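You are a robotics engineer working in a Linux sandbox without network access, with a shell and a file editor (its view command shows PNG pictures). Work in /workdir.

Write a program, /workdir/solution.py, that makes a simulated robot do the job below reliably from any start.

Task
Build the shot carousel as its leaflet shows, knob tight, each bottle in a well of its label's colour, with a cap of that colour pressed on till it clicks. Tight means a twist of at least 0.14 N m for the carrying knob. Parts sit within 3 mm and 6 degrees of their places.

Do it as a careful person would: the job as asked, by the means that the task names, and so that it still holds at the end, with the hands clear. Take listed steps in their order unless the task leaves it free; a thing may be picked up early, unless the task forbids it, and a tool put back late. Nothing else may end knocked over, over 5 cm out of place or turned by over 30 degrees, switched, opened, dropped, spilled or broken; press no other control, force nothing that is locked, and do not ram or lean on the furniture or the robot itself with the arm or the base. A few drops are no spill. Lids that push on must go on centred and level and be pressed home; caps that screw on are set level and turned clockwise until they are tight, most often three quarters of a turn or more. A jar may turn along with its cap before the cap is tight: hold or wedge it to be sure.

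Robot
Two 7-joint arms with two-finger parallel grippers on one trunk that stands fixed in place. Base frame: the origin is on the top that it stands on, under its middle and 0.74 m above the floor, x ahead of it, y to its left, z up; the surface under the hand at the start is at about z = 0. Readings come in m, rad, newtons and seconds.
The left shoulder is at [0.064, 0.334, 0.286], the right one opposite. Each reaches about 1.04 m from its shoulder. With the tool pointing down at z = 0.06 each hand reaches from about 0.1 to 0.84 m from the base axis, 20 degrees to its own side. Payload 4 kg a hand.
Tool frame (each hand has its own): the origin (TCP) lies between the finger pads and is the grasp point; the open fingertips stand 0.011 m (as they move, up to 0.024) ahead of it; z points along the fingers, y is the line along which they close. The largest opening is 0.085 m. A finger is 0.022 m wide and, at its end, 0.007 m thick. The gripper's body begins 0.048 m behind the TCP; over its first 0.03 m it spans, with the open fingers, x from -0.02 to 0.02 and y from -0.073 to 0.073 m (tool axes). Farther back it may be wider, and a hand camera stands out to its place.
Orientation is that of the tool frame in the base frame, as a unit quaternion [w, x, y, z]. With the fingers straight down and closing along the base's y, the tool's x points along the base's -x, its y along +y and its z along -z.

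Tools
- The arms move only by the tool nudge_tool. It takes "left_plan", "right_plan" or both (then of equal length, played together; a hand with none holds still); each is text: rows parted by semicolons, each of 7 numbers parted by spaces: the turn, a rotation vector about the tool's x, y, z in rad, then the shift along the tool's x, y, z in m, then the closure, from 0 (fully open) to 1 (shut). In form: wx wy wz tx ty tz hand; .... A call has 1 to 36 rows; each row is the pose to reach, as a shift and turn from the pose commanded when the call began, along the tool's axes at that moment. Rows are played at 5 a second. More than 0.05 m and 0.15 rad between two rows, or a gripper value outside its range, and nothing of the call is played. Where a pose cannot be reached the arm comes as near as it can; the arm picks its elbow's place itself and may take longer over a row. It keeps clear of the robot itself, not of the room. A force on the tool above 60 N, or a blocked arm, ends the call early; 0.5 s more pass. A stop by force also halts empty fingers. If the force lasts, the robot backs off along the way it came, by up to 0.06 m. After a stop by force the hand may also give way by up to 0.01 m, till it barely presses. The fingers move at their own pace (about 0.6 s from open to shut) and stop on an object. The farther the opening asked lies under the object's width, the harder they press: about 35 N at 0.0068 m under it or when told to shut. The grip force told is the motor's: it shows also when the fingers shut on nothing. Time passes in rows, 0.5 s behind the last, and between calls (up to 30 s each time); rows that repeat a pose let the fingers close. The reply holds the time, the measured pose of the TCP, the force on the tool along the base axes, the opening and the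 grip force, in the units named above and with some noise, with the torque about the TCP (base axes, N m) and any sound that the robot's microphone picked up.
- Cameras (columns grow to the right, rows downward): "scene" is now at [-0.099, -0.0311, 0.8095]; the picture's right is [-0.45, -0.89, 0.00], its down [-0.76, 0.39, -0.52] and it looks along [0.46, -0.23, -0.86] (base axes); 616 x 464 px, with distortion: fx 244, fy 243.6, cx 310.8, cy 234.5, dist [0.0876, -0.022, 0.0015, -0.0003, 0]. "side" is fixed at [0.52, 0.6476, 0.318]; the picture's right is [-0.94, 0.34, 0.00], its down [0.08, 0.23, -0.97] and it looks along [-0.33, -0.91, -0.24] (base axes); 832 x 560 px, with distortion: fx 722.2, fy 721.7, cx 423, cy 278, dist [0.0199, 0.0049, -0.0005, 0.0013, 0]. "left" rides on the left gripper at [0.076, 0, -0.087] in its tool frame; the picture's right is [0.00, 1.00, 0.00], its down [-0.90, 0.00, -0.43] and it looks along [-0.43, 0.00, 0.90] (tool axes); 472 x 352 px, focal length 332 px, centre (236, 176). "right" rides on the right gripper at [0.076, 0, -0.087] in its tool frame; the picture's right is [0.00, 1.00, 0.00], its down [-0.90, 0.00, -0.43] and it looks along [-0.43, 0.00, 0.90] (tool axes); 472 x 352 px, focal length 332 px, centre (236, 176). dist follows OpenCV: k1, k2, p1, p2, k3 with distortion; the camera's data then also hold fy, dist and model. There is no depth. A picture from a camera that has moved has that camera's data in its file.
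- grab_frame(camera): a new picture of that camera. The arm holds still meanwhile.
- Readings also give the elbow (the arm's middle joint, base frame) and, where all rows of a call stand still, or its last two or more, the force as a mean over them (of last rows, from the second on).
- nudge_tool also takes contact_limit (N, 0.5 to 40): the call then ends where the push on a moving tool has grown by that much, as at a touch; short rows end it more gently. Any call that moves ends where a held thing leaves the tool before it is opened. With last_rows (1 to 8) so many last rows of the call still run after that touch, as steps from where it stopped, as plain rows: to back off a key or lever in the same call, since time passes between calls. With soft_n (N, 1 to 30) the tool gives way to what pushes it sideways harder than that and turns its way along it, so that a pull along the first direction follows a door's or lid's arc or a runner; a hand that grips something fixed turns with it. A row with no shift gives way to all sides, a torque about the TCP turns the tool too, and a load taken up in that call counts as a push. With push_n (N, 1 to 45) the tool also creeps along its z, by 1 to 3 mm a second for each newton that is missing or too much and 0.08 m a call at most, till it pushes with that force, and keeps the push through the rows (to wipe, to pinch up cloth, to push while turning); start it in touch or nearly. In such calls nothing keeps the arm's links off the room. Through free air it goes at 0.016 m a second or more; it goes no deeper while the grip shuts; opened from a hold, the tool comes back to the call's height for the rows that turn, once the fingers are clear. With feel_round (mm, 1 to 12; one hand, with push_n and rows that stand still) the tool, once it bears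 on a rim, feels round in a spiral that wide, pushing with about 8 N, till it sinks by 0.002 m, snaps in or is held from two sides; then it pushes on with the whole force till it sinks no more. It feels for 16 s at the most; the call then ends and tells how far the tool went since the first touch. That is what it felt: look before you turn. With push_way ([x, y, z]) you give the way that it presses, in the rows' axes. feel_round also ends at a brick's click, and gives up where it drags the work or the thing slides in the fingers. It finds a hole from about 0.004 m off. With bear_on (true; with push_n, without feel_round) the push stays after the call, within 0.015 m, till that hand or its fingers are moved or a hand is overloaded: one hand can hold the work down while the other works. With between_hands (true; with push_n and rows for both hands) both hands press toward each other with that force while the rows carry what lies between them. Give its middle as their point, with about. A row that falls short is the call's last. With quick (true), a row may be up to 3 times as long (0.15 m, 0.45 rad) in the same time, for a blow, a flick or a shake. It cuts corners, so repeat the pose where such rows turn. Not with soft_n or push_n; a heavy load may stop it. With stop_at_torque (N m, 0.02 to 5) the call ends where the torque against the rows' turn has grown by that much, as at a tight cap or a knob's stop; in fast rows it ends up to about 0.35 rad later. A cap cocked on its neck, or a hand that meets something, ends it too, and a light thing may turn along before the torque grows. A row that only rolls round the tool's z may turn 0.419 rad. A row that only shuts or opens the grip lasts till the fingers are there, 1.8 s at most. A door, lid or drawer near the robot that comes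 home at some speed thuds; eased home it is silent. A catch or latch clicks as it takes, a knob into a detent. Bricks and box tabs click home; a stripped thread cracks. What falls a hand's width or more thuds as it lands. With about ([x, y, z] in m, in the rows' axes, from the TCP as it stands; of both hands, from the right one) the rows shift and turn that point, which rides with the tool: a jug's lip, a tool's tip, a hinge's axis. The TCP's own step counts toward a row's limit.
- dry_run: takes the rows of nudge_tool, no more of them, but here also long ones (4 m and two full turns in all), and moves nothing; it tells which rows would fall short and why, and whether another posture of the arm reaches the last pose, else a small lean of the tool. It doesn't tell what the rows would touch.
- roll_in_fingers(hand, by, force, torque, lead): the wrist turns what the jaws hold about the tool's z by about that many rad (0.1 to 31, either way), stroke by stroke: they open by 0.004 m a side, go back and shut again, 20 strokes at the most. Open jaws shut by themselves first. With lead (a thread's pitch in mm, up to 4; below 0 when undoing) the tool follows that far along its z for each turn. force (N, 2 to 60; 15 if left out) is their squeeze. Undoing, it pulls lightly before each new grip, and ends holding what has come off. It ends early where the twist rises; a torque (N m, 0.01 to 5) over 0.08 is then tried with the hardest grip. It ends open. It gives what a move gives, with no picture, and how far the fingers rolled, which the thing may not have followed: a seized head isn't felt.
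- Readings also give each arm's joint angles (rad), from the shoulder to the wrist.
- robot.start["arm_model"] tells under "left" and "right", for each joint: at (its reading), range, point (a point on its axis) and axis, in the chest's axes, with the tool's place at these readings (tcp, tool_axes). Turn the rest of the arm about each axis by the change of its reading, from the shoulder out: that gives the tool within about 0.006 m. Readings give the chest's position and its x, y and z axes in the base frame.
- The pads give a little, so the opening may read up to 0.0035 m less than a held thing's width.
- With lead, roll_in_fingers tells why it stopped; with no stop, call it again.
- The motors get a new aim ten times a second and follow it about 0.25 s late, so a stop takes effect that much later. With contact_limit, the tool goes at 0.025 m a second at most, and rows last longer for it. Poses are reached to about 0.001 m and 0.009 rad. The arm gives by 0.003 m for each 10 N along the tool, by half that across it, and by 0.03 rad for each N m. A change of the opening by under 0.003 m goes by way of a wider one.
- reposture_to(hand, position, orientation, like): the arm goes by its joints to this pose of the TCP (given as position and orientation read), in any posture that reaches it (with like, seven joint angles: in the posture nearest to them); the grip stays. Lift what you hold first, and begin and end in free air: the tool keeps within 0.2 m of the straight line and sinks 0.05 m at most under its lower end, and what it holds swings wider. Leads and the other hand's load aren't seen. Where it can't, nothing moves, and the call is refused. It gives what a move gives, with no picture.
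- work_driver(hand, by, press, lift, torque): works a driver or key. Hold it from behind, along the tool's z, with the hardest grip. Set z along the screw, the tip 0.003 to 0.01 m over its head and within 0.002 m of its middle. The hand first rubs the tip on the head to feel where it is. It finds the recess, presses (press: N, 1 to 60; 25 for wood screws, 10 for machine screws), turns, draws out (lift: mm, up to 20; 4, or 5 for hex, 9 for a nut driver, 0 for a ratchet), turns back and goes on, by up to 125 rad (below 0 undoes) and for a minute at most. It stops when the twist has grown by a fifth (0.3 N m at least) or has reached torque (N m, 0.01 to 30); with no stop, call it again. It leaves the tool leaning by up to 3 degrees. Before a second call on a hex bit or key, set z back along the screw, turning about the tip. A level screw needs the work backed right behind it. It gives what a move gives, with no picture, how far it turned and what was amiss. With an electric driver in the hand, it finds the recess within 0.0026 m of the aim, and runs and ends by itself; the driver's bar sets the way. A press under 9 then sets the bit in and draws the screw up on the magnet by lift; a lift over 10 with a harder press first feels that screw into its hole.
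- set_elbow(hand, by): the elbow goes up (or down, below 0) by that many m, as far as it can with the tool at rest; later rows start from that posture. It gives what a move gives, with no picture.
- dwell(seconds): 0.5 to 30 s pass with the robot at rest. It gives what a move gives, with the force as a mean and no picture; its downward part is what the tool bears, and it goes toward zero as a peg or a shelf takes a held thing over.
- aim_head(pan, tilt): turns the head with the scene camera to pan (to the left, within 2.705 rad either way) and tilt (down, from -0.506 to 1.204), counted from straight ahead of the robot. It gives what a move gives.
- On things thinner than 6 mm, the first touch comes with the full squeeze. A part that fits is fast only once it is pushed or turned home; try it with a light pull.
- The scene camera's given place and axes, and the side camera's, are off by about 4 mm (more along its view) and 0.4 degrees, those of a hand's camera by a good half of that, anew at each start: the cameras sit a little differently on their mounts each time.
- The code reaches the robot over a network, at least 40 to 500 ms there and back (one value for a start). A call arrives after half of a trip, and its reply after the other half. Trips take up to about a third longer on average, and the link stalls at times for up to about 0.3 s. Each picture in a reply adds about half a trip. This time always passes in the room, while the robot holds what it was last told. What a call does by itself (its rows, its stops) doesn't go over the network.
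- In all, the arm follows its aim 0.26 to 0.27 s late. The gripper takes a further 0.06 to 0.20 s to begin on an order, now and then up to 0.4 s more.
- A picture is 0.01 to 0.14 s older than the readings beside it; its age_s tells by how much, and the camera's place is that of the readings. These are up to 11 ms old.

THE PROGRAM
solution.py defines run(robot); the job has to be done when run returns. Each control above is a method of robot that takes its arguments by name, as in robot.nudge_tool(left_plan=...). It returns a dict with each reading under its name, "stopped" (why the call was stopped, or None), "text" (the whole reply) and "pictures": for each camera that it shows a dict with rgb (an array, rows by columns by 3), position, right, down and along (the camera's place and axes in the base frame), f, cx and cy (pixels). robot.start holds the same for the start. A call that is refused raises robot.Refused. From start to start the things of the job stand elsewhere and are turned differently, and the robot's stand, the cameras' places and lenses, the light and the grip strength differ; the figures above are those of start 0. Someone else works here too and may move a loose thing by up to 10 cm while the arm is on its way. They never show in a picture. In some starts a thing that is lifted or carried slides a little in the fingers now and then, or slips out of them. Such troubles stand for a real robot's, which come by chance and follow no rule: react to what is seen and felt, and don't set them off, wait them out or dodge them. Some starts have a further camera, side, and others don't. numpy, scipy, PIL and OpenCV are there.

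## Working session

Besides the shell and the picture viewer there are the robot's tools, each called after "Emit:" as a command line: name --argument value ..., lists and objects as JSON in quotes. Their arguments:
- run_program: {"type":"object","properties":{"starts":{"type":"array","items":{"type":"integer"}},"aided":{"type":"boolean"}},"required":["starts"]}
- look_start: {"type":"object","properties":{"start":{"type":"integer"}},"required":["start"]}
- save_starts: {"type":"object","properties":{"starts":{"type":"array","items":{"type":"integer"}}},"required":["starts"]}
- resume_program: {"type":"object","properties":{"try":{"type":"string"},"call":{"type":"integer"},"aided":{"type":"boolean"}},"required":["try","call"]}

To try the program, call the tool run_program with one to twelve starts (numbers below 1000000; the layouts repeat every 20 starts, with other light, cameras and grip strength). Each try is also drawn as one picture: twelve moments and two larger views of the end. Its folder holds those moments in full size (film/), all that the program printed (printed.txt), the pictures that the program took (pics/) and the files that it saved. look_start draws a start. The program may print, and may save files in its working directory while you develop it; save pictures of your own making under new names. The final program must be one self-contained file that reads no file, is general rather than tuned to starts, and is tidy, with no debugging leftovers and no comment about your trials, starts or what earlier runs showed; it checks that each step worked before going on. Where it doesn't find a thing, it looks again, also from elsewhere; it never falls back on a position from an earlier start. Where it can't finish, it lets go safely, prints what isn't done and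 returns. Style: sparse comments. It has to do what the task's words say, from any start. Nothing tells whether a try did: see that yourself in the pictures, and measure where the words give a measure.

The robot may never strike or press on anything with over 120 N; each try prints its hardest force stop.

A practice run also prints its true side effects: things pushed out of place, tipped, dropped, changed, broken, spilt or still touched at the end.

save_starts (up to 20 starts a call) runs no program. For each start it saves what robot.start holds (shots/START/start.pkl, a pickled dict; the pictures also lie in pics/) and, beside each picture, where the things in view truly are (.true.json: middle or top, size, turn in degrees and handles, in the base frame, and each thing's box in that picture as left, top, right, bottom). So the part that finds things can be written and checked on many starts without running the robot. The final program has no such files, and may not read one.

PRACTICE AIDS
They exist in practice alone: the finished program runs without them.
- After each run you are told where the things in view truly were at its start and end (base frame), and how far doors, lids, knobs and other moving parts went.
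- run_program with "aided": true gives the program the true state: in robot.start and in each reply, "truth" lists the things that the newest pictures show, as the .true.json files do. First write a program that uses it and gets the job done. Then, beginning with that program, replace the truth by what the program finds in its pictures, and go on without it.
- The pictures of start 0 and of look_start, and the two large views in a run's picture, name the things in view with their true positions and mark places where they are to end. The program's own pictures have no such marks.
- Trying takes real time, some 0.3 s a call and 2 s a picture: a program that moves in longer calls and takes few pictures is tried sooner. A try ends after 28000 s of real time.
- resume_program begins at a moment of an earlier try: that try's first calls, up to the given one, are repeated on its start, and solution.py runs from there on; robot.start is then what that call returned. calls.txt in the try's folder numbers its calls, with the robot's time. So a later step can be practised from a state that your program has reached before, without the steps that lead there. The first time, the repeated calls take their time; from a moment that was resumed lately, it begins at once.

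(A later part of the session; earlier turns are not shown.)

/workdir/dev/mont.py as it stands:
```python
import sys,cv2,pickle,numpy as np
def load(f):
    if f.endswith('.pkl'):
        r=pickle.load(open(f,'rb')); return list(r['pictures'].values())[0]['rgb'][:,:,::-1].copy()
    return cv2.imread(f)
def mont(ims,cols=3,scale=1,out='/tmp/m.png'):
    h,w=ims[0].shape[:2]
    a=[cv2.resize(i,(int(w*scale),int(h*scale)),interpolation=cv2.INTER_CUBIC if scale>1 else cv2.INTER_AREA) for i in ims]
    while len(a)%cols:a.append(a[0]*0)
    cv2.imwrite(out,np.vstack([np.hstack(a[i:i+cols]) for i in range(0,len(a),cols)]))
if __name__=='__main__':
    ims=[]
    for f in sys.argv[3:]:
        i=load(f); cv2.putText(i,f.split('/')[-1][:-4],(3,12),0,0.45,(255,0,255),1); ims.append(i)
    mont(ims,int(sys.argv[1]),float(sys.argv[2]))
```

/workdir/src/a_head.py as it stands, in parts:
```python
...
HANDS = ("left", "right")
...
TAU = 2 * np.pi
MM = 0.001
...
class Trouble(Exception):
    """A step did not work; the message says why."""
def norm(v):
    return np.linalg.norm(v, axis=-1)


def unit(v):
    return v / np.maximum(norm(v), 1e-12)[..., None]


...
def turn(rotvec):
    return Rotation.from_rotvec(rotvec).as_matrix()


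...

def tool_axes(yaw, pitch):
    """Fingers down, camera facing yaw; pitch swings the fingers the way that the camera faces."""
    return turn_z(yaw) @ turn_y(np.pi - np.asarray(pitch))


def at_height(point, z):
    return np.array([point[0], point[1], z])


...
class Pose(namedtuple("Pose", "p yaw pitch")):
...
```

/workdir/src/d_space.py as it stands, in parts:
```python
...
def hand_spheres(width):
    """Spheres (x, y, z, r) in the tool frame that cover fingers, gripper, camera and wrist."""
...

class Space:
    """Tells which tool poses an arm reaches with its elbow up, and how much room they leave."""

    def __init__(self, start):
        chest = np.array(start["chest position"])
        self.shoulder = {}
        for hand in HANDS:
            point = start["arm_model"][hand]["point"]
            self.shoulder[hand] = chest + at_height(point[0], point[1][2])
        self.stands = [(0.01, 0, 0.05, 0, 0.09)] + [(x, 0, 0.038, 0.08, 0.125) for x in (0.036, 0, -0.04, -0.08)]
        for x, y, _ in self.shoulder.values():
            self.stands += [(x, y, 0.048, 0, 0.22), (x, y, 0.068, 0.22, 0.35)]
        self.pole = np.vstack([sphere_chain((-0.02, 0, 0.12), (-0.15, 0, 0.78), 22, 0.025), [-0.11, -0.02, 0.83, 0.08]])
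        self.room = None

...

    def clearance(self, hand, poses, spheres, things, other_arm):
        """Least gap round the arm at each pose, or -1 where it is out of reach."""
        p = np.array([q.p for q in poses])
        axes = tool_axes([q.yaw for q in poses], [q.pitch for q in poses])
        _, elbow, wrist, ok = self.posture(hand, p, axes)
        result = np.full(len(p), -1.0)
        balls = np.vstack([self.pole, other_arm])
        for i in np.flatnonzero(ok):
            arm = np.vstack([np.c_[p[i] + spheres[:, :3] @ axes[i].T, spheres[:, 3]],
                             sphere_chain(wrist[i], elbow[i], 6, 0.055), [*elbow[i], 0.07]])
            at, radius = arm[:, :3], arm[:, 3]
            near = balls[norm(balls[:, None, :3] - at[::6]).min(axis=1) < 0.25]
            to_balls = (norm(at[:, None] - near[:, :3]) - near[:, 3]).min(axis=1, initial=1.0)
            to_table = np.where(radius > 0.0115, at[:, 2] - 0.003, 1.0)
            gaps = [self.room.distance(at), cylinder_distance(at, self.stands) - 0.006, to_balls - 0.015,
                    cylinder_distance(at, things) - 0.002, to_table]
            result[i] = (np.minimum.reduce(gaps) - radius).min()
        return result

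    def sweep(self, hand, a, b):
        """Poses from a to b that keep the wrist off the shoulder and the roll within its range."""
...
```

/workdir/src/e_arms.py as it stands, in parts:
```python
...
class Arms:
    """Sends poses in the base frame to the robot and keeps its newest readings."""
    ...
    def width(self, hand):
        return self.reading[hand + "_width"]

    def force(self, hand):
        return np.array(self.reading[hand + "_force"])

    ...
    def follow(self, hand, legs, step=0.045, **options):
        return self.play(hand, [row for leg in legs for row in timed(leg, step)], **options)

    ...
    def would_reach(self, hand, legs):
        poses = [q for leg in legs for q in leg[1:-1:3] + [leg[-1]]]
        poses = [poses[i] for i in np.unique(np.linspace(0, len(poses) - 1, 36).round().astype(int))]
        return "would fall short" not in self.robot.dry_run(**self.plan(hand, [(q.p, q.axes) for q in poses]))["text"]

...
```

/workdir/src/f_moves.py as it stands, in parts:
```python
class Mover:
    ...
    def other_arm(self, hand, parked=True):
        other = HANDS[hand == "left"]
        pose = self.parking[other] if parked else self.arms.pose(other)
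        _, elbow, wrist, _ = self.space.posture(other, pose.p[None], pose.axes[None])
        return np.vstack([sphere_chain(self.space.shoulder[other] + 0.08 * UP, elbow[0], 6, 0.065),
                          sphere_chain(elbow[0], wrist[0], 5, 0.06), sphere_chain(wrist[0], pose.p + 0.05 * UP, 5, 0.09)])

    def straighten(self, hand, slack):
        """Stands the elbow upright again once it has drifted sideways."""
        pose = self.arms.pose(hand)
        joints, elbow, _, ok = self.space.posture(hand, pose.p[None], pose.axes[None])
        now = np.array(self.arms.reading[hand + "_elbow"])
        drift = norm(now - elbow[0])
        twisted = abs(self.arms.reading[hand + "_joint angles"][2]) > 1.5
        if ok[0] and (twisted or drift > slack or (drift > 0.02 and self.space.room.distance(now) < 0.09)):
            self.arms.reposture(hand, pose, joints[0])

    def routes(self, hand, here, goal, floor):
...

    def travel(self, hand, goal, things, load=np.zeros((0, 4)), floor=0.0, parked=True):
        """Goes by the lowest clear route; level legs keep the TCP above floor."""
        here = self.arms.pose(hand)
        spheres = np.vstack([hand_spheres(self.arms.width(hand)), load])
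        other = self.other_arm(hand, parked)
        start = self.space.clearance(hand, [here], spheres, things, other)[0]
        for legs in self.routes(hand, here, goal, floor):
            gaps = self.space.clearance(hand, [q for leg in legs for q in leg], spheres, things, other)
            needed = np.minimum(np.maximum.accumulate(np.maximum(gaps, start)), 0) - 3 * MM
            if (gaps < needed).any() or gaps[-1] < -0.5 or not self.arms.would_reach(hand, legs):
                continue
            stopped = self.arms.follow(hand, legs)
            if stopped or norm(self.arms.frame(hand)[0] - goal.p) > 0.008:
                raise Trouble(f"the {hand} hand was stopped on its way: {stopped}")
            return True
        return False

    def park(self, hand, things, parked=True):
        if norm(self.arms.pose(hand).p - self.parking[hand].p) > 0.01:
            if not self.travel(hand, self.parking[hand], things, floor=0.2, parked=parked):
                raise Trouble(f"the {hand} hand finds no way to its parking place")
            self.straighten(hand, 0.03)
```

```bash
cd /workdir && python3 - <<'E'
s=open('src/d_space.py').read()
s=s.replace('''class Space:
''','''class Chain:
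    """An arm's joints, to foresee where the robot will put its elbow."""

    def __init__(self, model, chest):
        self.zero = np.array(model["at"])
        self.points = np.vstack([model["point"], model["tcp"]]) + chest
        self.hinges = unit(np.array(model["axis"]))
        self.tool = np.array(model["tool_axes"]).T

    def place(self, joints):
        frame, points, hinges = np.eye(3), [self.points[0]], []
        for hinge, swing, link in zip(self.hinges, turn(self.hinges * (joints - self.zero)[:, None]), np.diff(self.points, axis=0)):
            hinges.append(frame @ hinge)
            frame = frame @ swing
            points.append(points[-1] + frame @ link)
        return np.array(points), np.array(hinges), frame @ self.tool

    def elbows(self, joints, poses):
        joints, found = np.array(joints), []
        for pose in poses:
            for _ in range(3):
                points, hinges, axes = self.place(joints)
                error = np.r_[pose.p - points[-1], Rotation.from_matrix(pose.axes @ axes.T).as_rotvec()]
                jacobian = np.hstack([np.cross(hinges, points[-1] - points[:-1]), hinges]).T
                joints = joints + jacobian.T @ np.linalg.solve(jacobian @ jacobian.T + 1e-4 * np.eye(6), error)
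            found.append(points[3])
        return np.array(found)


class Space:
''')
s=s.replace('''        self.shoulder = {}
        for hand in HANDS:
            point = start["arm_model"][hand]["point"]
            self.shoulder[hand] = chest + at_height(point[0], point[1][2])
''','''        self.chain = {hand: Chain(start["arm_model"][hand], chest) for hand in HANDS}
        self.shoulder = {hand: at_height(chain.points[0], chain.points[1, 2]) for hand, chain in self.chain.items()}
''')
s=s.replace('''    def clearance(self, hand, poses, spheres, things, other_arm):
        """Least gap round the arm at each pose, or -1 where it is out of reach."""
''','''    def clearance(self, hand, poses, spheres, things, other_arm, joints=None):
        """Least gap round the arm at each pose, or -1 where it is out of reach; with joints, the poses are a path."""
''')
s=s.replace('''        result = np.full(len(p), -1.0)
''','''        if joints is not None:
            elbow = self.chain[hand].elbows(joints, poses)
        result = np.full(len(p), -1.0)
''')
open('src/d_space.py','w').write(s)
s=open('src/f_moves.py').read()
old=s[s.index("    def travel("):s.index("    def park(")]
new='''    def find_route(self, hand, goal, things, load, floor, parked):
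        here = self.arms.pose(hand)
        setting = np.vstack([hand_spheres(self.arms.width(hand)), load]), things, self.other_arm(hand, parked)

        def is_clear(poses, joints=None):
            gaps = self.space.clearance(hand, poses, *setting, joints)
            return gaps[-1] > -0.5 and (gaps > np.minimum(np.maximum.accumulate(gaps), 0) - 3 * MM).all()

        for legs in self.routes(hand, here, goal, floor):
            path = [q for leg in legs for q in leg]
            if is_clear(path) and is_clear(path, self.arms.joints(hand)) and self.arms.would_reach(hand, legs):
                return legs
        return None

    def travel(self, hand, goal, things, load=np.zeros((0, 4)), floor=0.0, parked=True):
        """Goes by the lowest clear route; level legs keep the TCP above floor."""
        legs = self.find_route(hand, goal, things, load, floor, parked)
        if legs is None:
            return False
        stopped = self.arms.follow(hand, legs)
        if stopped or norm(self.arms.frame(hand)[0] - goal.p) > 0.008:
            raise Trouble(f"the {hand} hand was stopped on its way: {stopped}")
        return True

'''
s=s.replace(old,new).replace('self.arms.reading[hand + "_joint angles"][2]','self.arms.joints(hand)[2]')
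open('src/f_moves.py','w').write(s)
s=open('src/e_arms.py').read()
s=s.replace('''    def force(self, hand):''','''    def joints(self, hand):
        return np.array(self.reading[hand + "_joint angles"])

    def force(self, hand):''')
open('src/e_arms.py','w').write(s)
E
cat src/a_head.py src/c_vision.py src/d_space.py src/e_arms.py src/f_moves.py dev/survey_job.py > solution.py
python3 - <<'E'
import pickle,glob,sys,numpy as np
sys.path.insert(0,'/workdir')
from solution import *
st=pickle.load(open('/workdir/shots/1/start.pkl','rb'))
sp=Space(st)
def pose(r,h):
    w,x,y,z=r[h+'_orientation']; axes=Rotation.from_quat([x,y,z,w]).as_matrix()
    return Pose(np.array(r[h+'_position']), np.arctan2(-axes[0, 1], axes[1, 1]), np.arctan2(-axes[2, 0], -axes[2, 2]))
L=lambda n:pickle.load(open(f'/workdir/runs/011_start1/g{n:03d}.pkl','rb'))
for a,b,h in ((2,5,'right'),(5,6,'right'),(8,9,'right'),(9,10,'right'),(3,4,'left'),(6,7,'left'),(7,8,'left')):
    A,B=L(a),L(b)
    e=sp.chain[h].elbows(A[h+'_joint angles'],sp.sweep(h,pose(A,h),pose(B,h)))
    print(e[0].round(3),A[h+'_elbow'],e[-1].round(3),B[h+'_elbow'])
print(np.array(st['arm_model']['right']['range']))
E
```

```text
[ 0.063 -0.337  0.707] [0.0613, -0.3356, 0.7066] [ 0.179 -0.161  0.652] [0.119, -0.1587, 0.6635]
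[ 0.12  -0.159  0.666] [0.119, -0.1587, 0.6635] [ 0.067 -0.334  0.707] [0.0675, -0.3349, 0.7098]
[ 0.067 -0.334  0.707] [0.0659, -0.3358, 0.7092] [ 0.195 -0.269  0.68 ] [0.1979, -0.2675, 0.6784]
[ 0.195 -0.269  0.68 ] [0.1979, -0.2675, 0.6784] [ 0.015 -0.371  0.702] [0.0148, -0.3699, 0.7026]
[0.222 0.248 0.666] [0.2221, 0.2497, 0.6636] [-0.016  0.392  0.695] [-0.0188, 0.3896, 0.6963]
[0.078 0.303 0.705] [0.0804, 0.3026, 0.7053] [0.123 0.291 0.7  ] [0.1413, 0.3076, 0.6989]
[0.142 0.306 0.698] [0.1413, 0.3076, 0.6989] [0.362 0.207 0.552] [0.3643, 0.2019, 0.5533]
[[-3.05433  3.05433]
 [-2.19911  2.19911]
 [-3.05433  3.05433]
 [ 0.03491  2.53073]
 [-3.05433  3.05433]
 [-2.04204  2.04204]
 [-3.05433  3.05433]]
```

Emit:
run_program --starts '[1,15,0]' --aided true

```text
start 1: the program ran to its end; ended at 80 s after 44 calls; force stops 0; side effects: none; picture: runs/012_start1/film.png
truly, at the start (base frame, m): carousel foot middle [0.298, 0.115, 0.075], turned -86.0 degrees; bearing ring middle [0.436, 0.169, 0.006], turned -80.0 degrees; day turntable middle [0.244, 0.337, 0.027], turned -80.0 degrees; ginger shot bottle middle [0.126, 0.097, 0.042], turned 143.0 degrees; turmeric shot bottle middle [0.115, -0.07, 0.042], turned 89.0 degrees; ginger shot bottle middle [0.28, -0.139, 0.042], turned -79.0 degrees; turmeric shot bottle middle [0.326, -0.013, 0.042], turned 80.0 degrees; ginger shot bottle middle [0.443, -0.27, 0.042], turned 31.0 degrees; turmeric shot bottle middle [0.521, -0.19, 0.042], turned 45.0 degrees; ginger shot bottle middle [0.321, -0.323, 0.042], turned -90.0 degrees; column sleeve middle [0.447, -0.182, 0.025], turned 141.0 degrees; green shot cap middle [0.131, -0.169, 0.009], turned 114.0 degrees; orange shot cap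 middle [0.361, -0.1, 0.009], turned -173.0 degrees; green shot cap middle [0.211, -0.142, 0.009], turned 35.0 degrees; orange shot cap middle [0.17, 0.014, 0.009], turned 57.0 degrees; green shot cap middle [0.236, -0.057, 0.009], turned 30.0 degrees
truly, at the end (base frame, m): carousel foot middle [0.298, 0.115, 0.075], turned -86.0 degrees; bearing ring middle [0.436, 0.169, 0.006], turned -80.0 degrees; day turntable middle [0.244, 0.337, 0.027], turned -80.0 degrees; ginger shot bottle middle [0.126, 0.097, 0.042], turned 143.0 degrees; turmeric shot bottle middle [0.115, -0.07, 0.042], turned 89.0 degrees; ginger shot bottle middle [0.28, -0.139, 0.042], turned -79.0 degrees; turmeric shot bottle middle [0.326, -0.013, 0.042], turned 80.0 degrees; ginger shot bottle middle [0.443, -0.27, 0.042], turned 31.0 degrees; turmeric shot bottle middle [0.521, -0.19, 0.042], turned 45.0 degrees; ginger shot bottle middle [0.321, -0.323, 0.042], turned -90.0 degrees; column sleeve middle [0.447, -0.182, 0.025], turned 141.0 degrees; green shot cap middle [0.131, -0.169, 0.009], turned 114.0 degrees; orange shot cap middle [0.361, -0.1, 0.009], turned -173.0 degrees; green shot cap middle [0.211, -0.142, 0.009], turned 35.0 degrees; orange shot cap middle [0.17, 0.014, 0.009], turned 57.0 degrees; green shot cap middle [0.236, -0.057, 0.009], turned 30.0 degrees
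Room(right=np.float64(-0.44399999999999906), back=np.float64(0.6919999999999994), leaflet_front=np.float64(0.4879999999999996), leaflet_right=np.float64(-0.09999999999999876)) [0.1461, -0.2503, 0.6911]
every row is in reach
[-0.201, 0.016, -0.304, 1.419, 0.007, 1.707, 0.002]
Room(right=np.float64(-0.44399999999999906), back=np.float64(0.6919999999999994), leaflet_front=np.float64(0.4879999999999996), leaflet_right=np.float64(-0.09999999999999876)) real 64.52609920501709

start 15: the program ran to its end; ended at 64 s after 38 calls; force stops 0; side effects: none; picture: runs/012_start15/film.png
truly, at the start (base frame, m): carousel foot middle [0.34, -0.34, 0.075], turned -90.0 degrees; bearing ring middle [0.49, -0.296, 0.006], turned -109.0 degrees; day turntable middle [0.305, -0.116, 0.027], turned 8.0 degrees; ginger shot bottle middle [0.255, -0.61, 0.042], turned 85.0 degrees; turmeric shot bottle middle [0.457, -0.538, 0.042], turned 79.0 degrees; ginger shot bottle middle [0.493, -0.609, 0.042], turned -122.0 degrees; turmeric shot bottle middle [0.117, -0.482, 0.042], turned 122.0 degrees; ginger shot bottle middle [0.198, -0.371, 0.042], turned 69.0 degrees; turmeric shot bottle middle [0.183, -0.579, 0.042], turned 60.0 degrees; ginger shot bottle middle [0.279, -0.706, 0.042], turned 175.0 degrees; column sleeve middle [0.473, -0.369, 0.025], turned 29.0 degrees; green shot cap middle [0.239, -0.455, 0.009], turned -145.0 degrees; orange shot cap middle [0.433, -0.644, 0.009], turned -81.0 degrees; green shot cap middle [0.329, -0.626, 0.009], turned -44.0 degrees; orange shot cap middle [0.175, -0.498, 0.009], turned -171.0 degrees; green shot cap middle [0.092, -0.623, 0.009], turned -12.0 degrees
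truly, at the end (base frame, m): carousel foot middle [0.34, -0.34, 0.075], turned -90.0 degrees; bearing ring middle [0.49, -0.296, 0.006], turned -109.0 degrees; day turntable middle [0.305, -0.116, 0.027], turned 8.0 degrees; ginger shot bottle middle [0.255, -0.61, 0.042], turned 85.0 degrees; turmeric shot bottle middle [0.457, -0.538, 0.042], turned 79.0 degrees; ginger shot bottle middle [0.493, -0.609, 0.042], turned -122.0 degrees; turmeric shot bottle middle [0.117, -0.482, 0.042], turned 122.0 degrees; ginger shot bottle middle [0.198, -0.371, 0.042], turned 69.0 degrees; turmeric shot bottle middle [0.183, -0.579, 0.042], turned 60.0 degrees; ginger shot bottle middle [0.279, -0.706, 0.042], turned 175.0 degrees; column sleeve middle [0.473, -0.369, 0.025], turned 29.0 degrees; green shot cap middle [0.239, -0.455, 0.009], turned -145.0 degrees; orange shot cap middle [0.433, -0.644, 0.009], turned -81.0 degrees; green shot cap middle [0.329, -0.626, 0.009], turned -44.0 degrees; orange shot cap middle [0.175, -0.498, 0.009], turned -171.0 degrees; green shot cap middle [0.092, -0.623, 0.009], turned -12.0 degrees
Room(right=np.float64(-0.8919999999999995), back=np.float64(0.7359999999999993), leaflet_front=np.float64(0.5399999999999995), leaflet_right=np.float64(-0.6719999999999993)) [0.0924, -0.5021, 0.6694]
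every row is in reach
[-0.365, 0.021, -0.475, 1.412, 0.016, 1.71, -0.01]
Room(right=np.float64(-0.8919999999999995), back=np.float64(0.7359999999999993), leaflet_front=np.float64(0.5439999999999995), leaflet_right=np.float64(-0.6719999999999993)) real 54.457457065582275

start 0: the program ran to its end; ended at 52 s after 38 calls; force stops 0; side effects: none; picture: runs/012_start0/film.png
truly, at the start (base frame, m): carousel foot middle [0.183, -0.168, 0.075], turned -153.0 degrees; bearing ring middle [0.48, -0.055, 0.006], turned -89.0 degrees; day turntable middle [0.229, 0.09, 0.027], turned -10.0 degrees; ginger shot bottle middle [0.398, -0.432, 0.042], turned -9.0 degrees; turmeric shot bottle middle [0.337, -0.184, 0.042], turned 149.0 degrees; ginger shot bottle middle [0.25, -0.455, 0.042], turned -113.0 degrees; turmeric shot bottle middle [0.087, -0.451, 0.042], turned -149.0 degrees; ginger shot bottle middle [0.429, -0.18, 0.042], turned 27.0 degrees; turmeric shot bottle middle [0.491, -0.319, 0.042], turned -154.0 degrees; ginger shot bottle middle [0.151, -0.308, 0.042], turned -160.0 degrees; column sleeve middle [0.348, -0.117, 0.025], turned -57.0 degrees; green shot cap middle [0.451, -0.12, 0.009], turned -96.0 degrees; orange shot cap middle [0.46, -0.26, 0.009], turned -10.0 degrees; green shot cap middle [0.237, -0.315, 0.009], turned -148.0 degrees; orange shot cap middle [0.325, -0.466, 0.009], turned -107.0 degrees; green shot cap middle [0.187, -0.381, 0.009], turned -34.0 degrees
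truly, at the end (base frame, m): carousel foot middle [0.183, -0.168, 0.075], turned -153.0 degrees; bearing ring middle [0.48, -0.055, 0.006], turned -89.0 degrees; day turntable middle [0.229, 0.09, 0.027], turned -10.0 degrees; ginger shot bottle middle [0.398, -0.432, 0.042], turned -9.0 degrees; turmeric shot bottle middle [0.337, -0.184, 0.042], turned 149.0 degrees; ginger shot bottle middle [0.25, -0.455, 0.042], turned -113.0 degrees; turmeric shot bottle middle [0.087, -0.451, 0.042], turned -149.0 degrees; ginger shot bottle middle [0.429, -0.18, 0.042], turned 27.0 degrees; turmeric shot bottle middle [0.491, -0.319, 0.042], turned -154.0 degrees; ginger shot bottle middle [0.151, -0.308, 0.042], turned -160.0 degrees; column sleeve middle [0.348, -0.117, 0.025], turned -57.0 degrees; green shot cap middle [0.451, -0.12, 0.009], turned -96.0 degrees; orange shot cap middle [0.46, -0.26, 0.009], turned -10.0 degrees; green shot cap middle [0.237, -0.315, 0.009], turned -148.0 degrees; orange shot cap middle [0.325, -0.466, 0.009], turned -107.0 degrees; green shot cap middle [0.187, -0.381, 0.009], turned -34.0 degrees
Room(right=np.float64(-0.6759999999999993), back=np.float64(0.7359999999999993), leaflet_front=np.float64(0.5359999999999995), leaflet_right=np.float64(-0.2879999999999989)) [0.1543, -0.351, 0.6953]
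every row is in reach
[0.031, 0.01, -0.072, 1.422, 0.005, 1.707, 0.0]
Room(right=np.float64(-0.6759999999999993), back=np.float64(0.7359999999999993), leaflet_front=np.float64(0.5359999999999995), leaflet_right=np.float64(-0.2879999999999989)) real 45.27484059333801
```

```bash
cd /workdir
ls runs/012_start15/pics; python3 dev/mont.py 3 1 runs/012_start15/pics/*_right.png runs/012_start15/pics/*_left.png
```

```text
000_left.json
000_left.png
000_right.json
000_right.png
000_scene.json
000_scene.png
000_side.json
000_side.png
003_scene.json
003_scene.png
011_scene.json
011_scene.png
014_right.json
014_right.png
018_right.json
018_right.png
023_right.json
023_right.png
029_right.json
029_right.png
032_right.json
032_right.png
036_right.json
036_right.png
040_right.json
040_right.png
043_right.json
043_right.png
047_right.json
047_right.png
```

View /tmp/m.png

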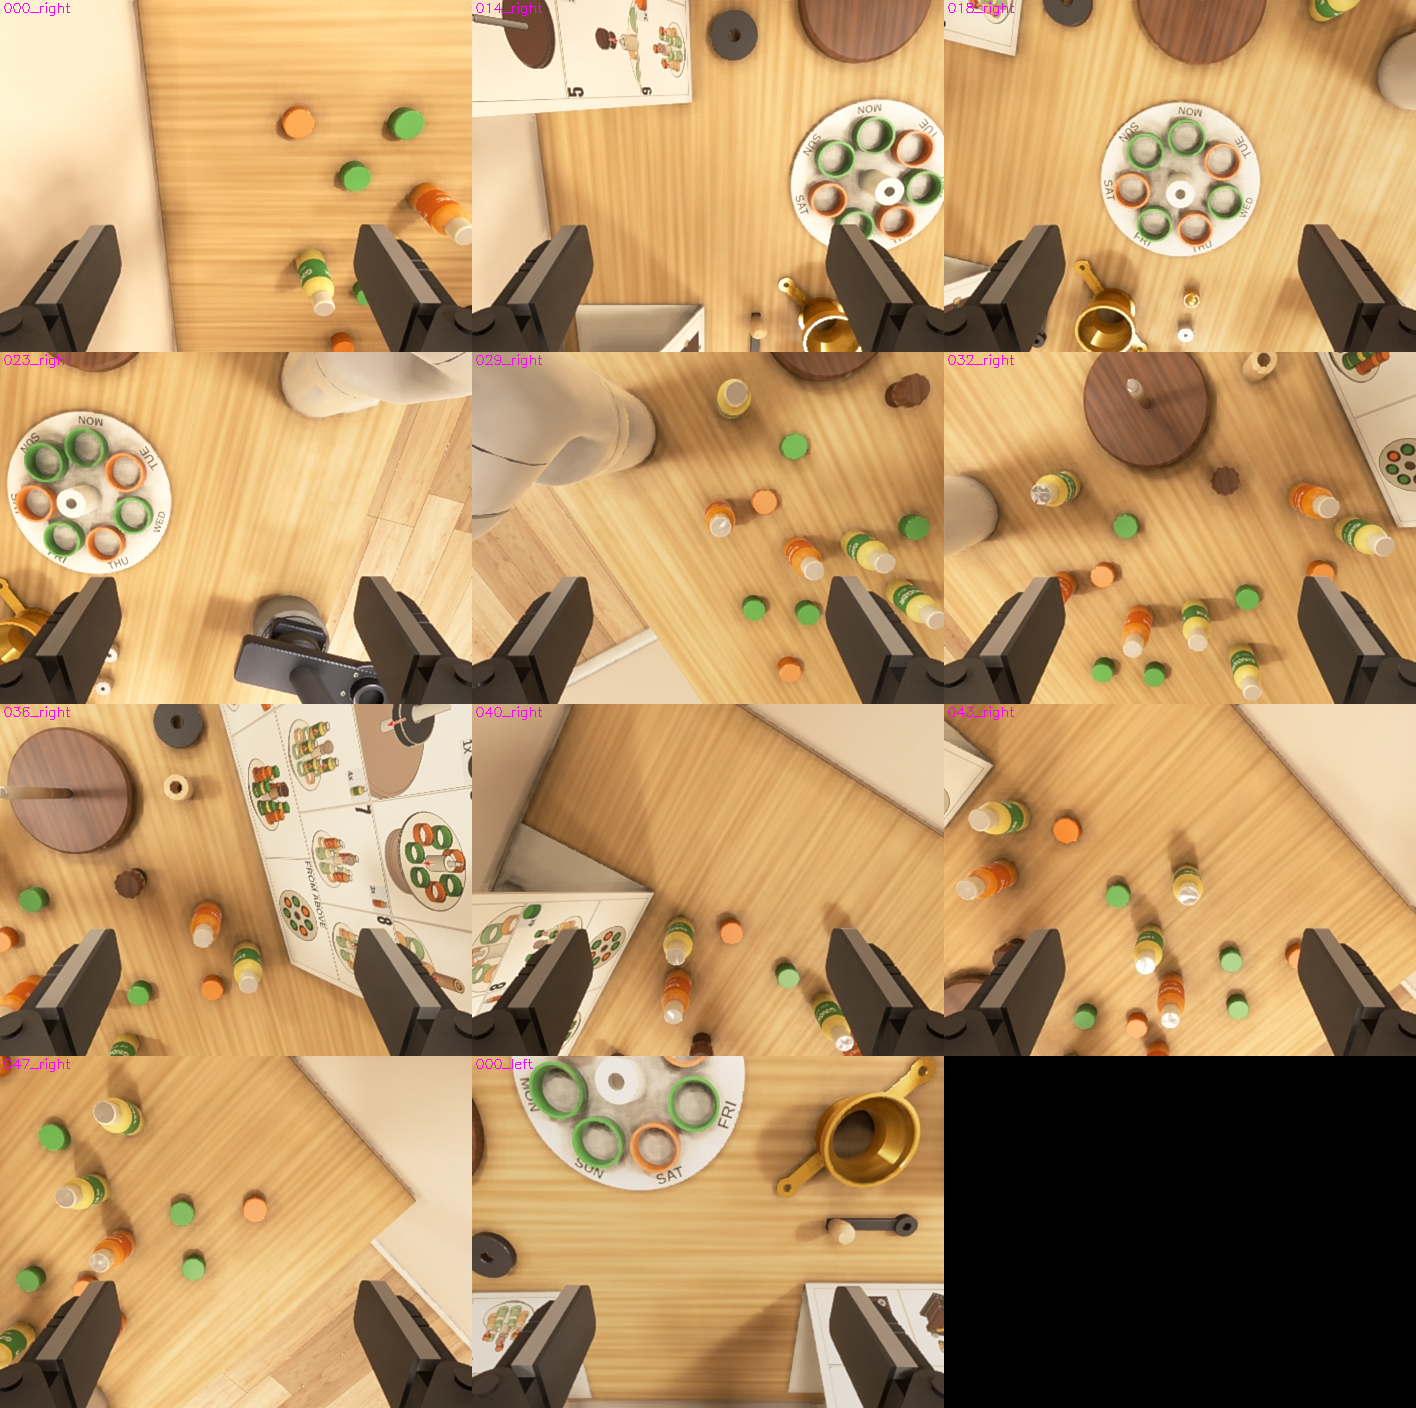

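```bash
cd /workdir && cat > src/b_parts.py <<'E'
# ---------------------------------------------------------------- the kit

class Kind:
    """A turned shape. Given in mm as (radius, height): its profile, further circles on it, and its colours."""

    def __init__(self, name, profile, marks=(), paint=()):
        self.name = name
        self.profile = np.array(profile) * MM
        self.circles = np.array([*profile, *marks]) * MM
        self.paint = [(r * MM, z * MM, colour) for r, z, colour in paint]
        self.radius, self.height = self.profile.max(axis=0)

    def radius_at(self, z):
        return np.interp(z, self.profile[:, 1], self.profile[:, 0], left=-1, right=-1)


def bottle_kind(name, label, juice):
    return Kind(name, [(17.5, 0), (17.5, 55), (11, 66), (11, 84)], [(17.5, 19), (17.5, 52)],
                [(6, 84, "foil"), (15, 60, juice), (17.5, 24, label), (17.5, 47, label)])


def cap_kind(colour):
    return Kind(colour + " cap", [(15.5, 0), (15.5, 18)], paint=[(4, 18, colour), (11, 18, colour)])


FOOT = Kind("foot", [(75, 0), (75, 18), (73, 20), (6, 20), (6, 137), (4, 137), (4, 150)], paint=[(40, 20, "brown"), (62, 20, "brown")])
RING = Kind("bearing ring", [(28, 0), (28, 12)], [(7, 12)], [(13, 12, "black"), (22, 12, "black")])
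TURNTABLE = Kind("turntable", [(106, 0), (106, 6), (17, 6), (17, 54)], [(6.5, 54)], [(96, 6, "white"), (12, 54, "white")])
SLEEVE = Kind("sleeve", [(14, 0), (14, 49)], [(6.5, 49)], [(10.2, 49, "pale")])
KNOB = Kind("knob", [(14.5, 0), (12.5, 17), (17.5, 24), (17.5, 37), (14, 42)], paint=[(4, 42, "brown"), (11, 42, "brown")])
BOTTLE = {"green": bottle_kind("ginger bottle", "green", "yellow"), "orange": bottle_kind("turmeric bottle", "orange", "orange")}
CAP = {colour: cap_kind(colour) for colour in BOTTLE}
KINDS = [FOOT, TURNTABLE, *BOTTLE.values(), KNOB, RING, *CAP.values(), SLEEVE]

WELL_COLOURS = ["green", "orange", "green", "orange", "green", "orange", "green"]
WELL_CIRCLE, WELL_INNER, WELL_OUTER, WELL_FLOOR, WELL_TOP = np.array([62, 19.5, 23, 6, 23]) * MM


@dataclass(eq=False)
class Part:
    """p is the middle of its underside; the last of its axes runs from there to its top."""
    kind: Kind
    p: np.ndarray
    axes: np.ndarray = field(default_factory=lambda: np.eye(3))

    def point(self, height):
        return self.p + height * self.axes[:, 2]

    @property
    def middle(self):
        return self.point(self.kind.height / 2)

    def well(self, index):
        return self.point(WELL_FLOOR) + WELL_CIRCLE * self.axes @ heading(index * TAU / len(WELL_COLOURS))

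    def moved(self, shift, swing):
        return Part(self.kind, swing @ self.p + shift, swing @ self.axes)

    def contains(self, points):
        local = (points - self.p) @ self.axes
        return np.hypot(local[..., 0], local[..., 1]) < self.kind.radius_at(local[..., 2]) - 0.1 * MM

    def circle(self, radius, centre):
        angles = np.linspace(0, TAU, int(np.clip(TAU * radius / 0.0025, 16, 110)), endpoint=False)
        return centre + radius * heading(angles) @ self.axes.T, heading(angles + TAU / 4) @ self.axes.T

    def outline(self, eye):
        """Runs of points and tangents along the edges that an eye may see."""
        runs = [self.circle(r, self.point(z)) for r, z in self.kind.circles]
        x, y, above = (eye - self.p) @ self.axes
        for (r0, z0), (r1, z1) in zip(self.kind.profile, self.kind.profile[1:]):
            cosine = (r0 + (r1 - r0) * (above - z0) / max(z1 - z0, 1e-6)) / max(np.hypot(x, y), 1e-6)
            if z1 - z0 > 8 * MM and abs(cosine) < 0.9:
                for out in heading(np.arctan2(y, x) + np.arccos(cosine) * np.array([-1, 1])) @ self.axes.T:
                    runs.append(line(self.point(z0) + r0 * out, self.point(z1) + r1 * out))
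        if self.kind is TURNTABLE:
            rise = (WELL_TOP - WELL_FLOOR) * self.axes[:, 2]
            runs += [self.circle(r, self.well(i) + rise) for i in range(len(WELL_COLOURS)) for r in (WELL_INNER, WELL_OUTER)]
        return runs


def line(a, b):
    points = np.linspace(a, b, int(norm(np.subtract(b, a)) / 0.0025) + 2)[1:-1]
    return points, np.broadcast_to(unit(np.subtract(b, a)), points.shape)


E
python3 - <<'E'
s=open('/workdir/src/a_head.py').read()
s=s.replace('''def tool_axes(''','''def heading(angle):
    return np.stack([np.cos(angle), np.sin(angle), np.zeros_like(angle)], axis=-1)


def tool_axes(''')
open('/workdir/src/a_head.py','w').write(s)
import pickle
r=pickle.load(open('/workdir/runs/004_start2/ring.pkl','rb'))
print(type(r), r.keys() if hasattr(r,'keys') else len(r))
r=pickle.load(open('/workdir/runs/012_start15/g005.pkl','rb'))
print(r.keys()); print({k:v for k,v in r['pictures']['right'].items() if k!='rgb'}); print(str(r['truth'])[:900])
E
ls runs/004_start2 runs/005_start2 runs/006_start2 runs/007_start2 | grep pkl | tr '\n' ' '; cat dev/mont.py
```

```text
<class 'dict'> dict_keys(['stopped', 'text', 'taken', 'truth', 'pictures'])
dict_keys(['stopped', 'text', 't', 'left_position', 'left_orientation', 'left_force', 'left_wrist_torque', 'left_width', 'left_finger_force', 'left_joint angles', 'left_elbow', 'right_position', 'right_orientation', 'right_force', 'right_wrist_torque', 'right_width', 'right_finger_force', 'right_joint angles', 'right_elbow', 'chest position', 'chest axes', 'head pan, tilt', 'truth', 'pictures', 'taken'])
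{'position': array([ 0.1355, -0.2301,  0.4357]), 'right': array([-0.9667, -0.2559, -0.0046]), 'down': array([-0.2493,  0.9375,  0.2427]), 'along': array([-0.0578,  0.2358, -0.97  ]), 'f': 332.5, 'cx': 236.0, 'cy': 176.0, 'age_s': 0.124}
[{'name': 'carousel foot', 'centre': [0.34, -0.34, 0.075], 'size': [0.15, 0.15, 0.15], 'yaw': -90.0, 'tilt': 0, 'foot_top_z': [0.0, 0.15]}, {'name': 'bearing ring', 'centre': [0.49, -0.296, 0.006], 'size': [0.056, 0.056, 0.012], 'yaw': -109.0, 'tilt': 0, 'foot_top_z': [0.0, 0.012]}, {'name': 'day turntable', 'centre': [0.305, -0.116, 0.027], 'size': [0.212, 0.212, 0.054], 'yaw': 8.0, 'tilt': 0, 'foot_top_z': [0.0, 0.054]}, {'name': 'ginger shot bottle', 'centre': [0.255, -0.61, 0.042], 'size': [0.036, 0.035, 0.084], 'yaw': 85.0, 'tilt': 0, 'foot_top_z': [0.0, 0.084]}, {'name': 'turmeric shot bottle', 'centre': [0.457, -0.538, 0.042], 'size': [0.036, 0.035, 0.084], 'yaw': 79.0, 'tilt': 0, 'foot_top_z': [0.0, 0.084]}, {'name': 'ginger shot bottle', 'centre': [0.493, -0.609, 0.042], 'size': [0.036, 0.035, 0.084], 'yaw': -122.0, 'tilt': 0, 'foot_top_z': [0.0, 0.084]}, {'name': 'turmeric shot
bottle.pkl cap.pkl foot.pkl foot2.pkl knob.pkl ring.pkl sleeve.pkl sleeve2.pkl spindle.pkl tt0.pkl tt1.pkl tt2.pkl tt3.pkl ring_after.pkl ring_down.pkl ring_held.pkl ring_over.pkl ring_pre.pkl ring_side.pkl sleeve_after.pkl sleeve_down.pkl sleeve_held.pkl sleeve_over.pkl sleeve_pre.pkl sleeve_side.pkl turntable_after.pkl turntable_down.pkl turntable_held.pkl turntable_over.pkl turntable_pre.pkl turntable_side.pkl after.pkl knob_held.pkl knob_over.pkl knob_pre.pkl knob_side.pkl knob_side0.pkl knob_side1.pkl knob_side2.pkl knob_turned.pkl bottle_after.pkl bottle_high.pkl bottle_over.pkl bottle_pre.pkl cap_after.pkl cap_high.pkl cap_over.pkl cap_pre.pkl cap_pushed.pkl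 knob_on.pkl side.pkl import sys,cv2,pickle,numpy as np
def load(f):
    if f.endswith('.pkl'):
        r=pickle.load(open(f,'rb')); return list(r['pictures'].values())[0]['rgb'][:,:,::-1].copy()
    return cv2.imread(f)
def mont(ims,cols=3,scale=1,out='/tmp/m.png'):
    h,w=ims[0].shape[:2]
    a=[cv2.resize(i,(int(w*scale),int(h*scale)),interpolation=cv2.INTER_CUBIC if scale>1 else cv2.INTER_AREA) for i in ims]
    while len(a)%cols:a.append(a[0]*0)
    cv2.imwrite(out,np.vstack([np.hstack(a[i:i+cols]) for i in range(0,len(a),cols)]))
if __name__=='__main__':
    ims=[]
    for f in sys.argv[3:]:
        i=load(f); cv2.putText(i,f.split('/')[-1][:-4],(3,12),0,0.45,(255,0,255),1); ims.append(i)
    mont(ims,int(sys.argv[1]),float(sys.argv[2]))
```

```bash
cd /workdir && python3 - <<'E'
import pickle,numpy as np
from scipy.spatial.transform import Rotation
for s in range(0,20,2):
    r=pickle.load(open(f'shots/{s}/start.pkl','rb'))
    for h in ('left',):
        w,x,y,z=r[h+'_orientation']; R=Rotation.from_quat([x,y,z,w]).as_matrix(); p=r['pictures'][h]
        print(s,h,((p['position']-r[h+'_position'])@R).round(4),(p['along']@R).round(4),(p['right']@R).round(4),p['f'],p['cx'],p['cy'],p['rgb'].shape,r[h+'_width'])
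E
python3 dev/mont.py 3 1 runs/005_start2/{ring_pre,ring_held,ring_over,turntable_held,sleeve_pre,sleeve_held}.pkl runs/006_start2/knob_held.pkl runs/007_start2/{bottle_pre,bottle_high,cap_pre,cap_high,cap_after}.pkl
```

```text
0 left [ 0.076  -0.0001 -0.0857] [-0.4314  0.      0.9021] [5.e-04 1.e+00 3.e-04] 332.5 236.0 176.0 (352, 472, 3) 0.0852
2 left [ 0.0756 -0.0004 -0.0858] [-4.314e-01 -2.000e-04  9.021e-01] [1.3e-03 1.0e+00 8.0e-04] 332.5 236.0 176.0 (352, 472, 3) 0.0853
4 left [ 0.0755  0.0005 -0.0854] [-4.296e-01  9.000e-04  9.030e-01] [-0.001   1.     -0.0015] 332.5 236.0 176.0 (352, 472, 3) 0.0852
6 left [ 0.0761  0.0001 -0.0852] [-0.4305  0.0015  0.9026] [ 6.0e-04  1.0e+00 -1.3e-03] 332.5 236.0 176.0 (352, 472, 3) 0.0852
8 left [ 0.0755  0.0001 -0.0849] [-0.4295  0.0011  0.9031] [ 8.e-04  1.e+00 -9.e-04] 332.5 236.0 176.0 (352, 472, 3) 0.0854
10 left [ 0.0758 -0.0001 -0.0858] [-4.296e-01 -4.000e-04  9.030e-01] [-6.e-04  1.e+00  2.e-04] 332.5 236.0 176.0 (352, 472, 3) 0.0853
12 left [ 0.0764  0.0005 -0.0842] [-4.301e-01  2.000e-04  9.028e-01] [6.e-04 1.e+00 1.e-04] 332.5 236.0 176.0 (352, 472, 3) 0.0854
14 left [ 0.0759  0.0001 -0.085 ] [-4.295e-01  2.000e-04  9.030e-01] [ 2.e-04  1.e+00 -2.e-04] 332.5 236.0 176.0 (352, 472, 3) 0.0854
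16 left [ 0.0759  0.     -0.0856] [-4.294e-01 -3.000e-04  9.031e-01] [-4.e-04  1.e+00  1.e-04] 332.5 236.0 176.0 (352, 472, 3) 0.0852
18 left [ 0.0757  0.     -0.0855] [-4.305e-01  7.000e-04  9.026e-01] [-1.e-04  1.e+00 -7.e-04] 332.5 236.0 176.0 (352, 472, 3) 0.0854
```

View /tmp/m.png

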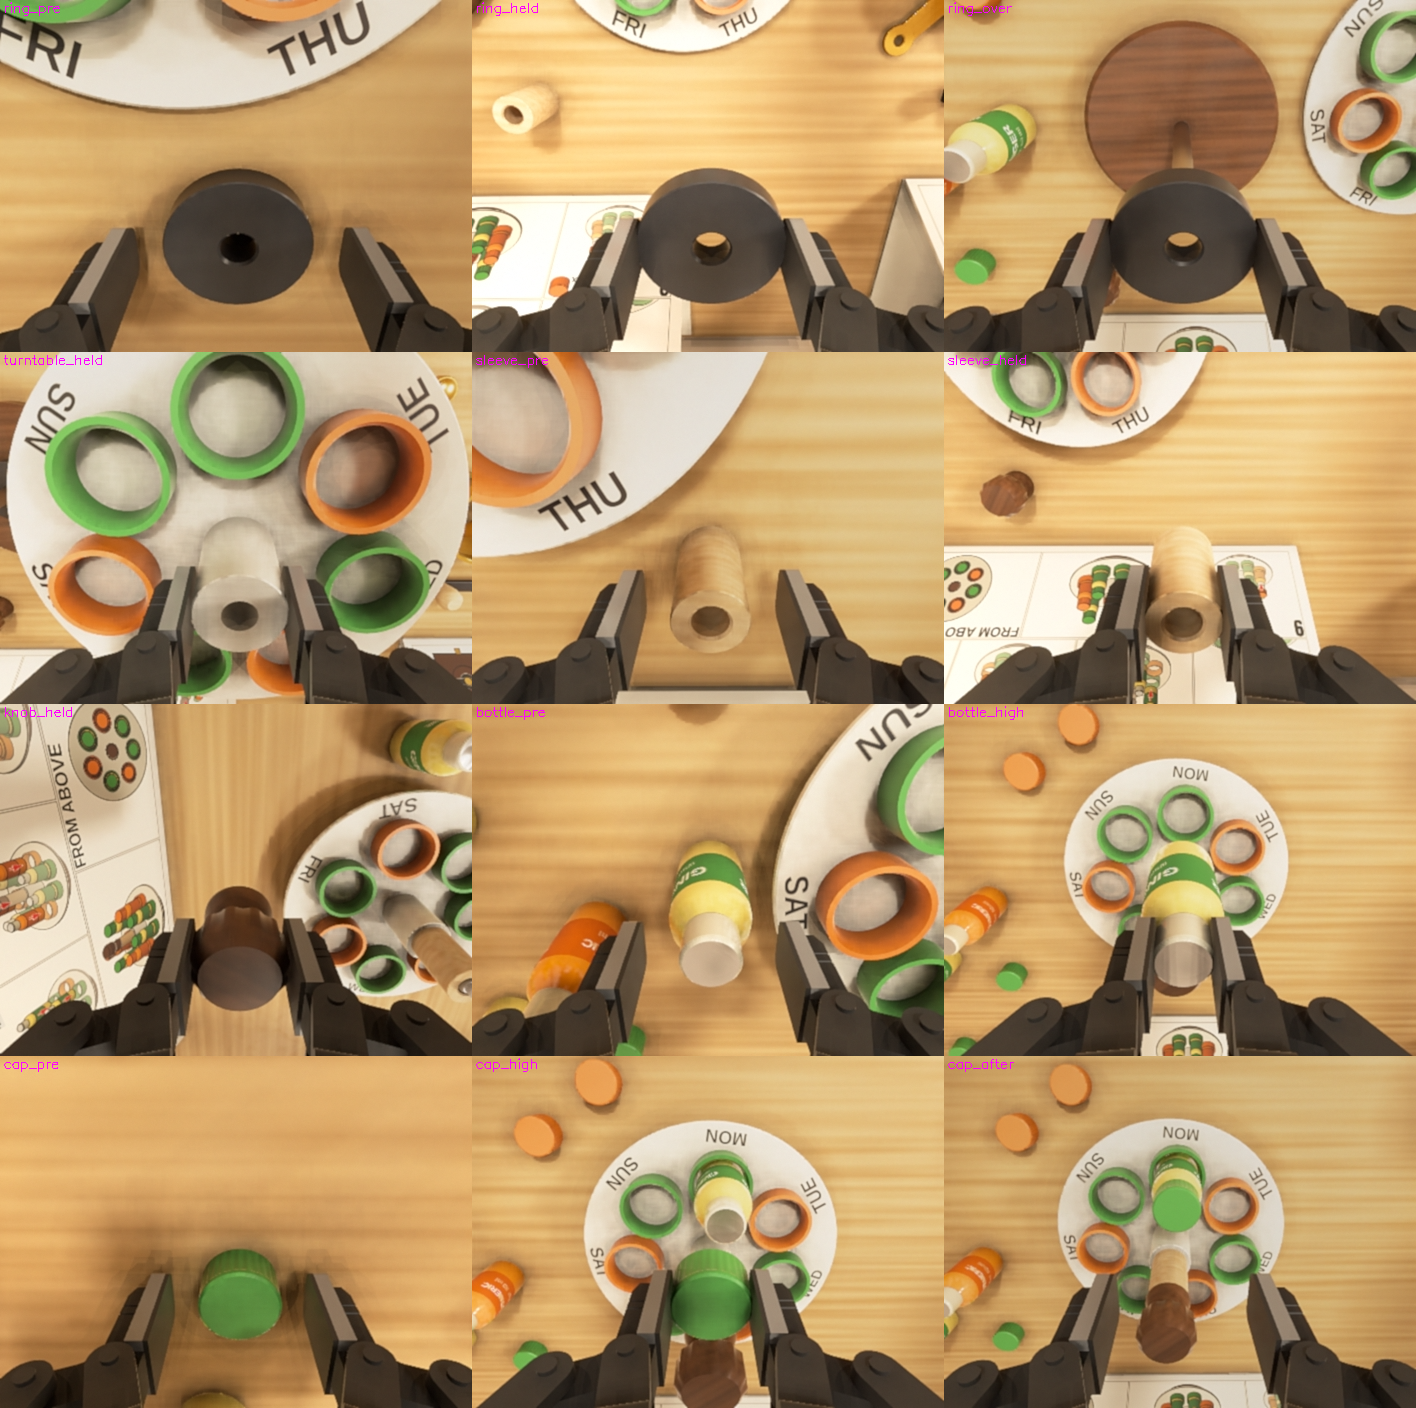

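```bash
cd /workdir && python3 - <<'E'
import pickle,numpy as np,glob
from scipy.spatial.transform import Rotation
np.set_printoptions(suppress=True)
for f in ['shots/1/start.pkl']+sorted(glob.glob('runs/012_start1/g*.pkl'))+sorted(glob.glob('runs/012_start15/g00[345].pkl')):
    r=pickle.load(open(f,'rb'))
    for h in ('left','right'):
        if h not in r['pictures']: continue
        w,x,y,z=r[h+'_orientation']; R=Rotation.from_quat([x,y,z,w]).as_matrix(); p=r['pictures'][h]
        print(f[-15:],h,((p['position']-r[h+'_position'])@R).round(4),(p['along']@R).round(4),(p['right']@R).round(4))
E
```

```text
ots/1/start.pkl left [ 0.0754  0.0002 -0.0853] [-0.4287 -0.001   0.9035] [-0.0003  1.      0.0009]
ots/1/start.pkl right [ 0.0769  0.0006 -0.0868] [-0.4289 -0.0013  0.9034] [0.0003 1.     0.0016]
start1/g003.pkl left [ 0.0754  0.0001 -0.0855] [-0.4307 -0.0006  0.9025] [0.0003 1.     0.0009]
start1/g004.pkl left [ 0.0756  0.0005 -0.0857] [-0.4307  0.0002  0.9024] [-0.0008  1.     -0.0006]
start1/g005.pkl right [ 0.0749  0.0009 -0.087 ] [-0.4286  0.0004  0.9035] [-0.0006  1.     -0.0007]
start1/g006.pkl left [ 0.076  -0.0004 -0.0852] [-0.4319  0.0015  0.9019] [ 0.0011  1.     -0.001 ]
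start1/g007.pkl left [ 0.0755 -0.0003 -0.0853] [-0.4309  0.001   0.9024] [ 0.0002  1.     -0.001 ]
start1/g008.pkl left [ 0.0753  0.0003 -0.0856] [-0.4293 -0.0033  0.9033] [-0.0021  1.      0.0026]
start1/g009.pkl right [ 0.075   0.0008 -0.0866] [-0.4305  0.002   0.9026] [ 0.0003  1.0001 -0.0021]
start1/g010.pkl right [ 0.0754  0.0006 -0.0865] [-0.4315  0.0022  0.9022] [ 0.0023  1.0001 -0.0013]
start1/g011.pkl right [ 0.0746  0.0009 -0.0863] [-0.431  -0.0011  0.9024] [-0.002   1.      0.0004]
tart15/g003.pkl right [ 0.0748 -0.     -0.0869] [-0.432  -0.0005  0.9018] [-0.0014  1.     -0.0001]
tart15/g004.pkl right [ 0.0749 -0.0009 -0.0871] [-0.4307  0.0008  0.9026] [-0.0018  1.     -0.0017]
tart15/g005.pkl right [ 0.0751 -0.0008 -0.0869] [-0.4311  0.0004  0.9022] [-0.0009  1.     -0.0008]
```

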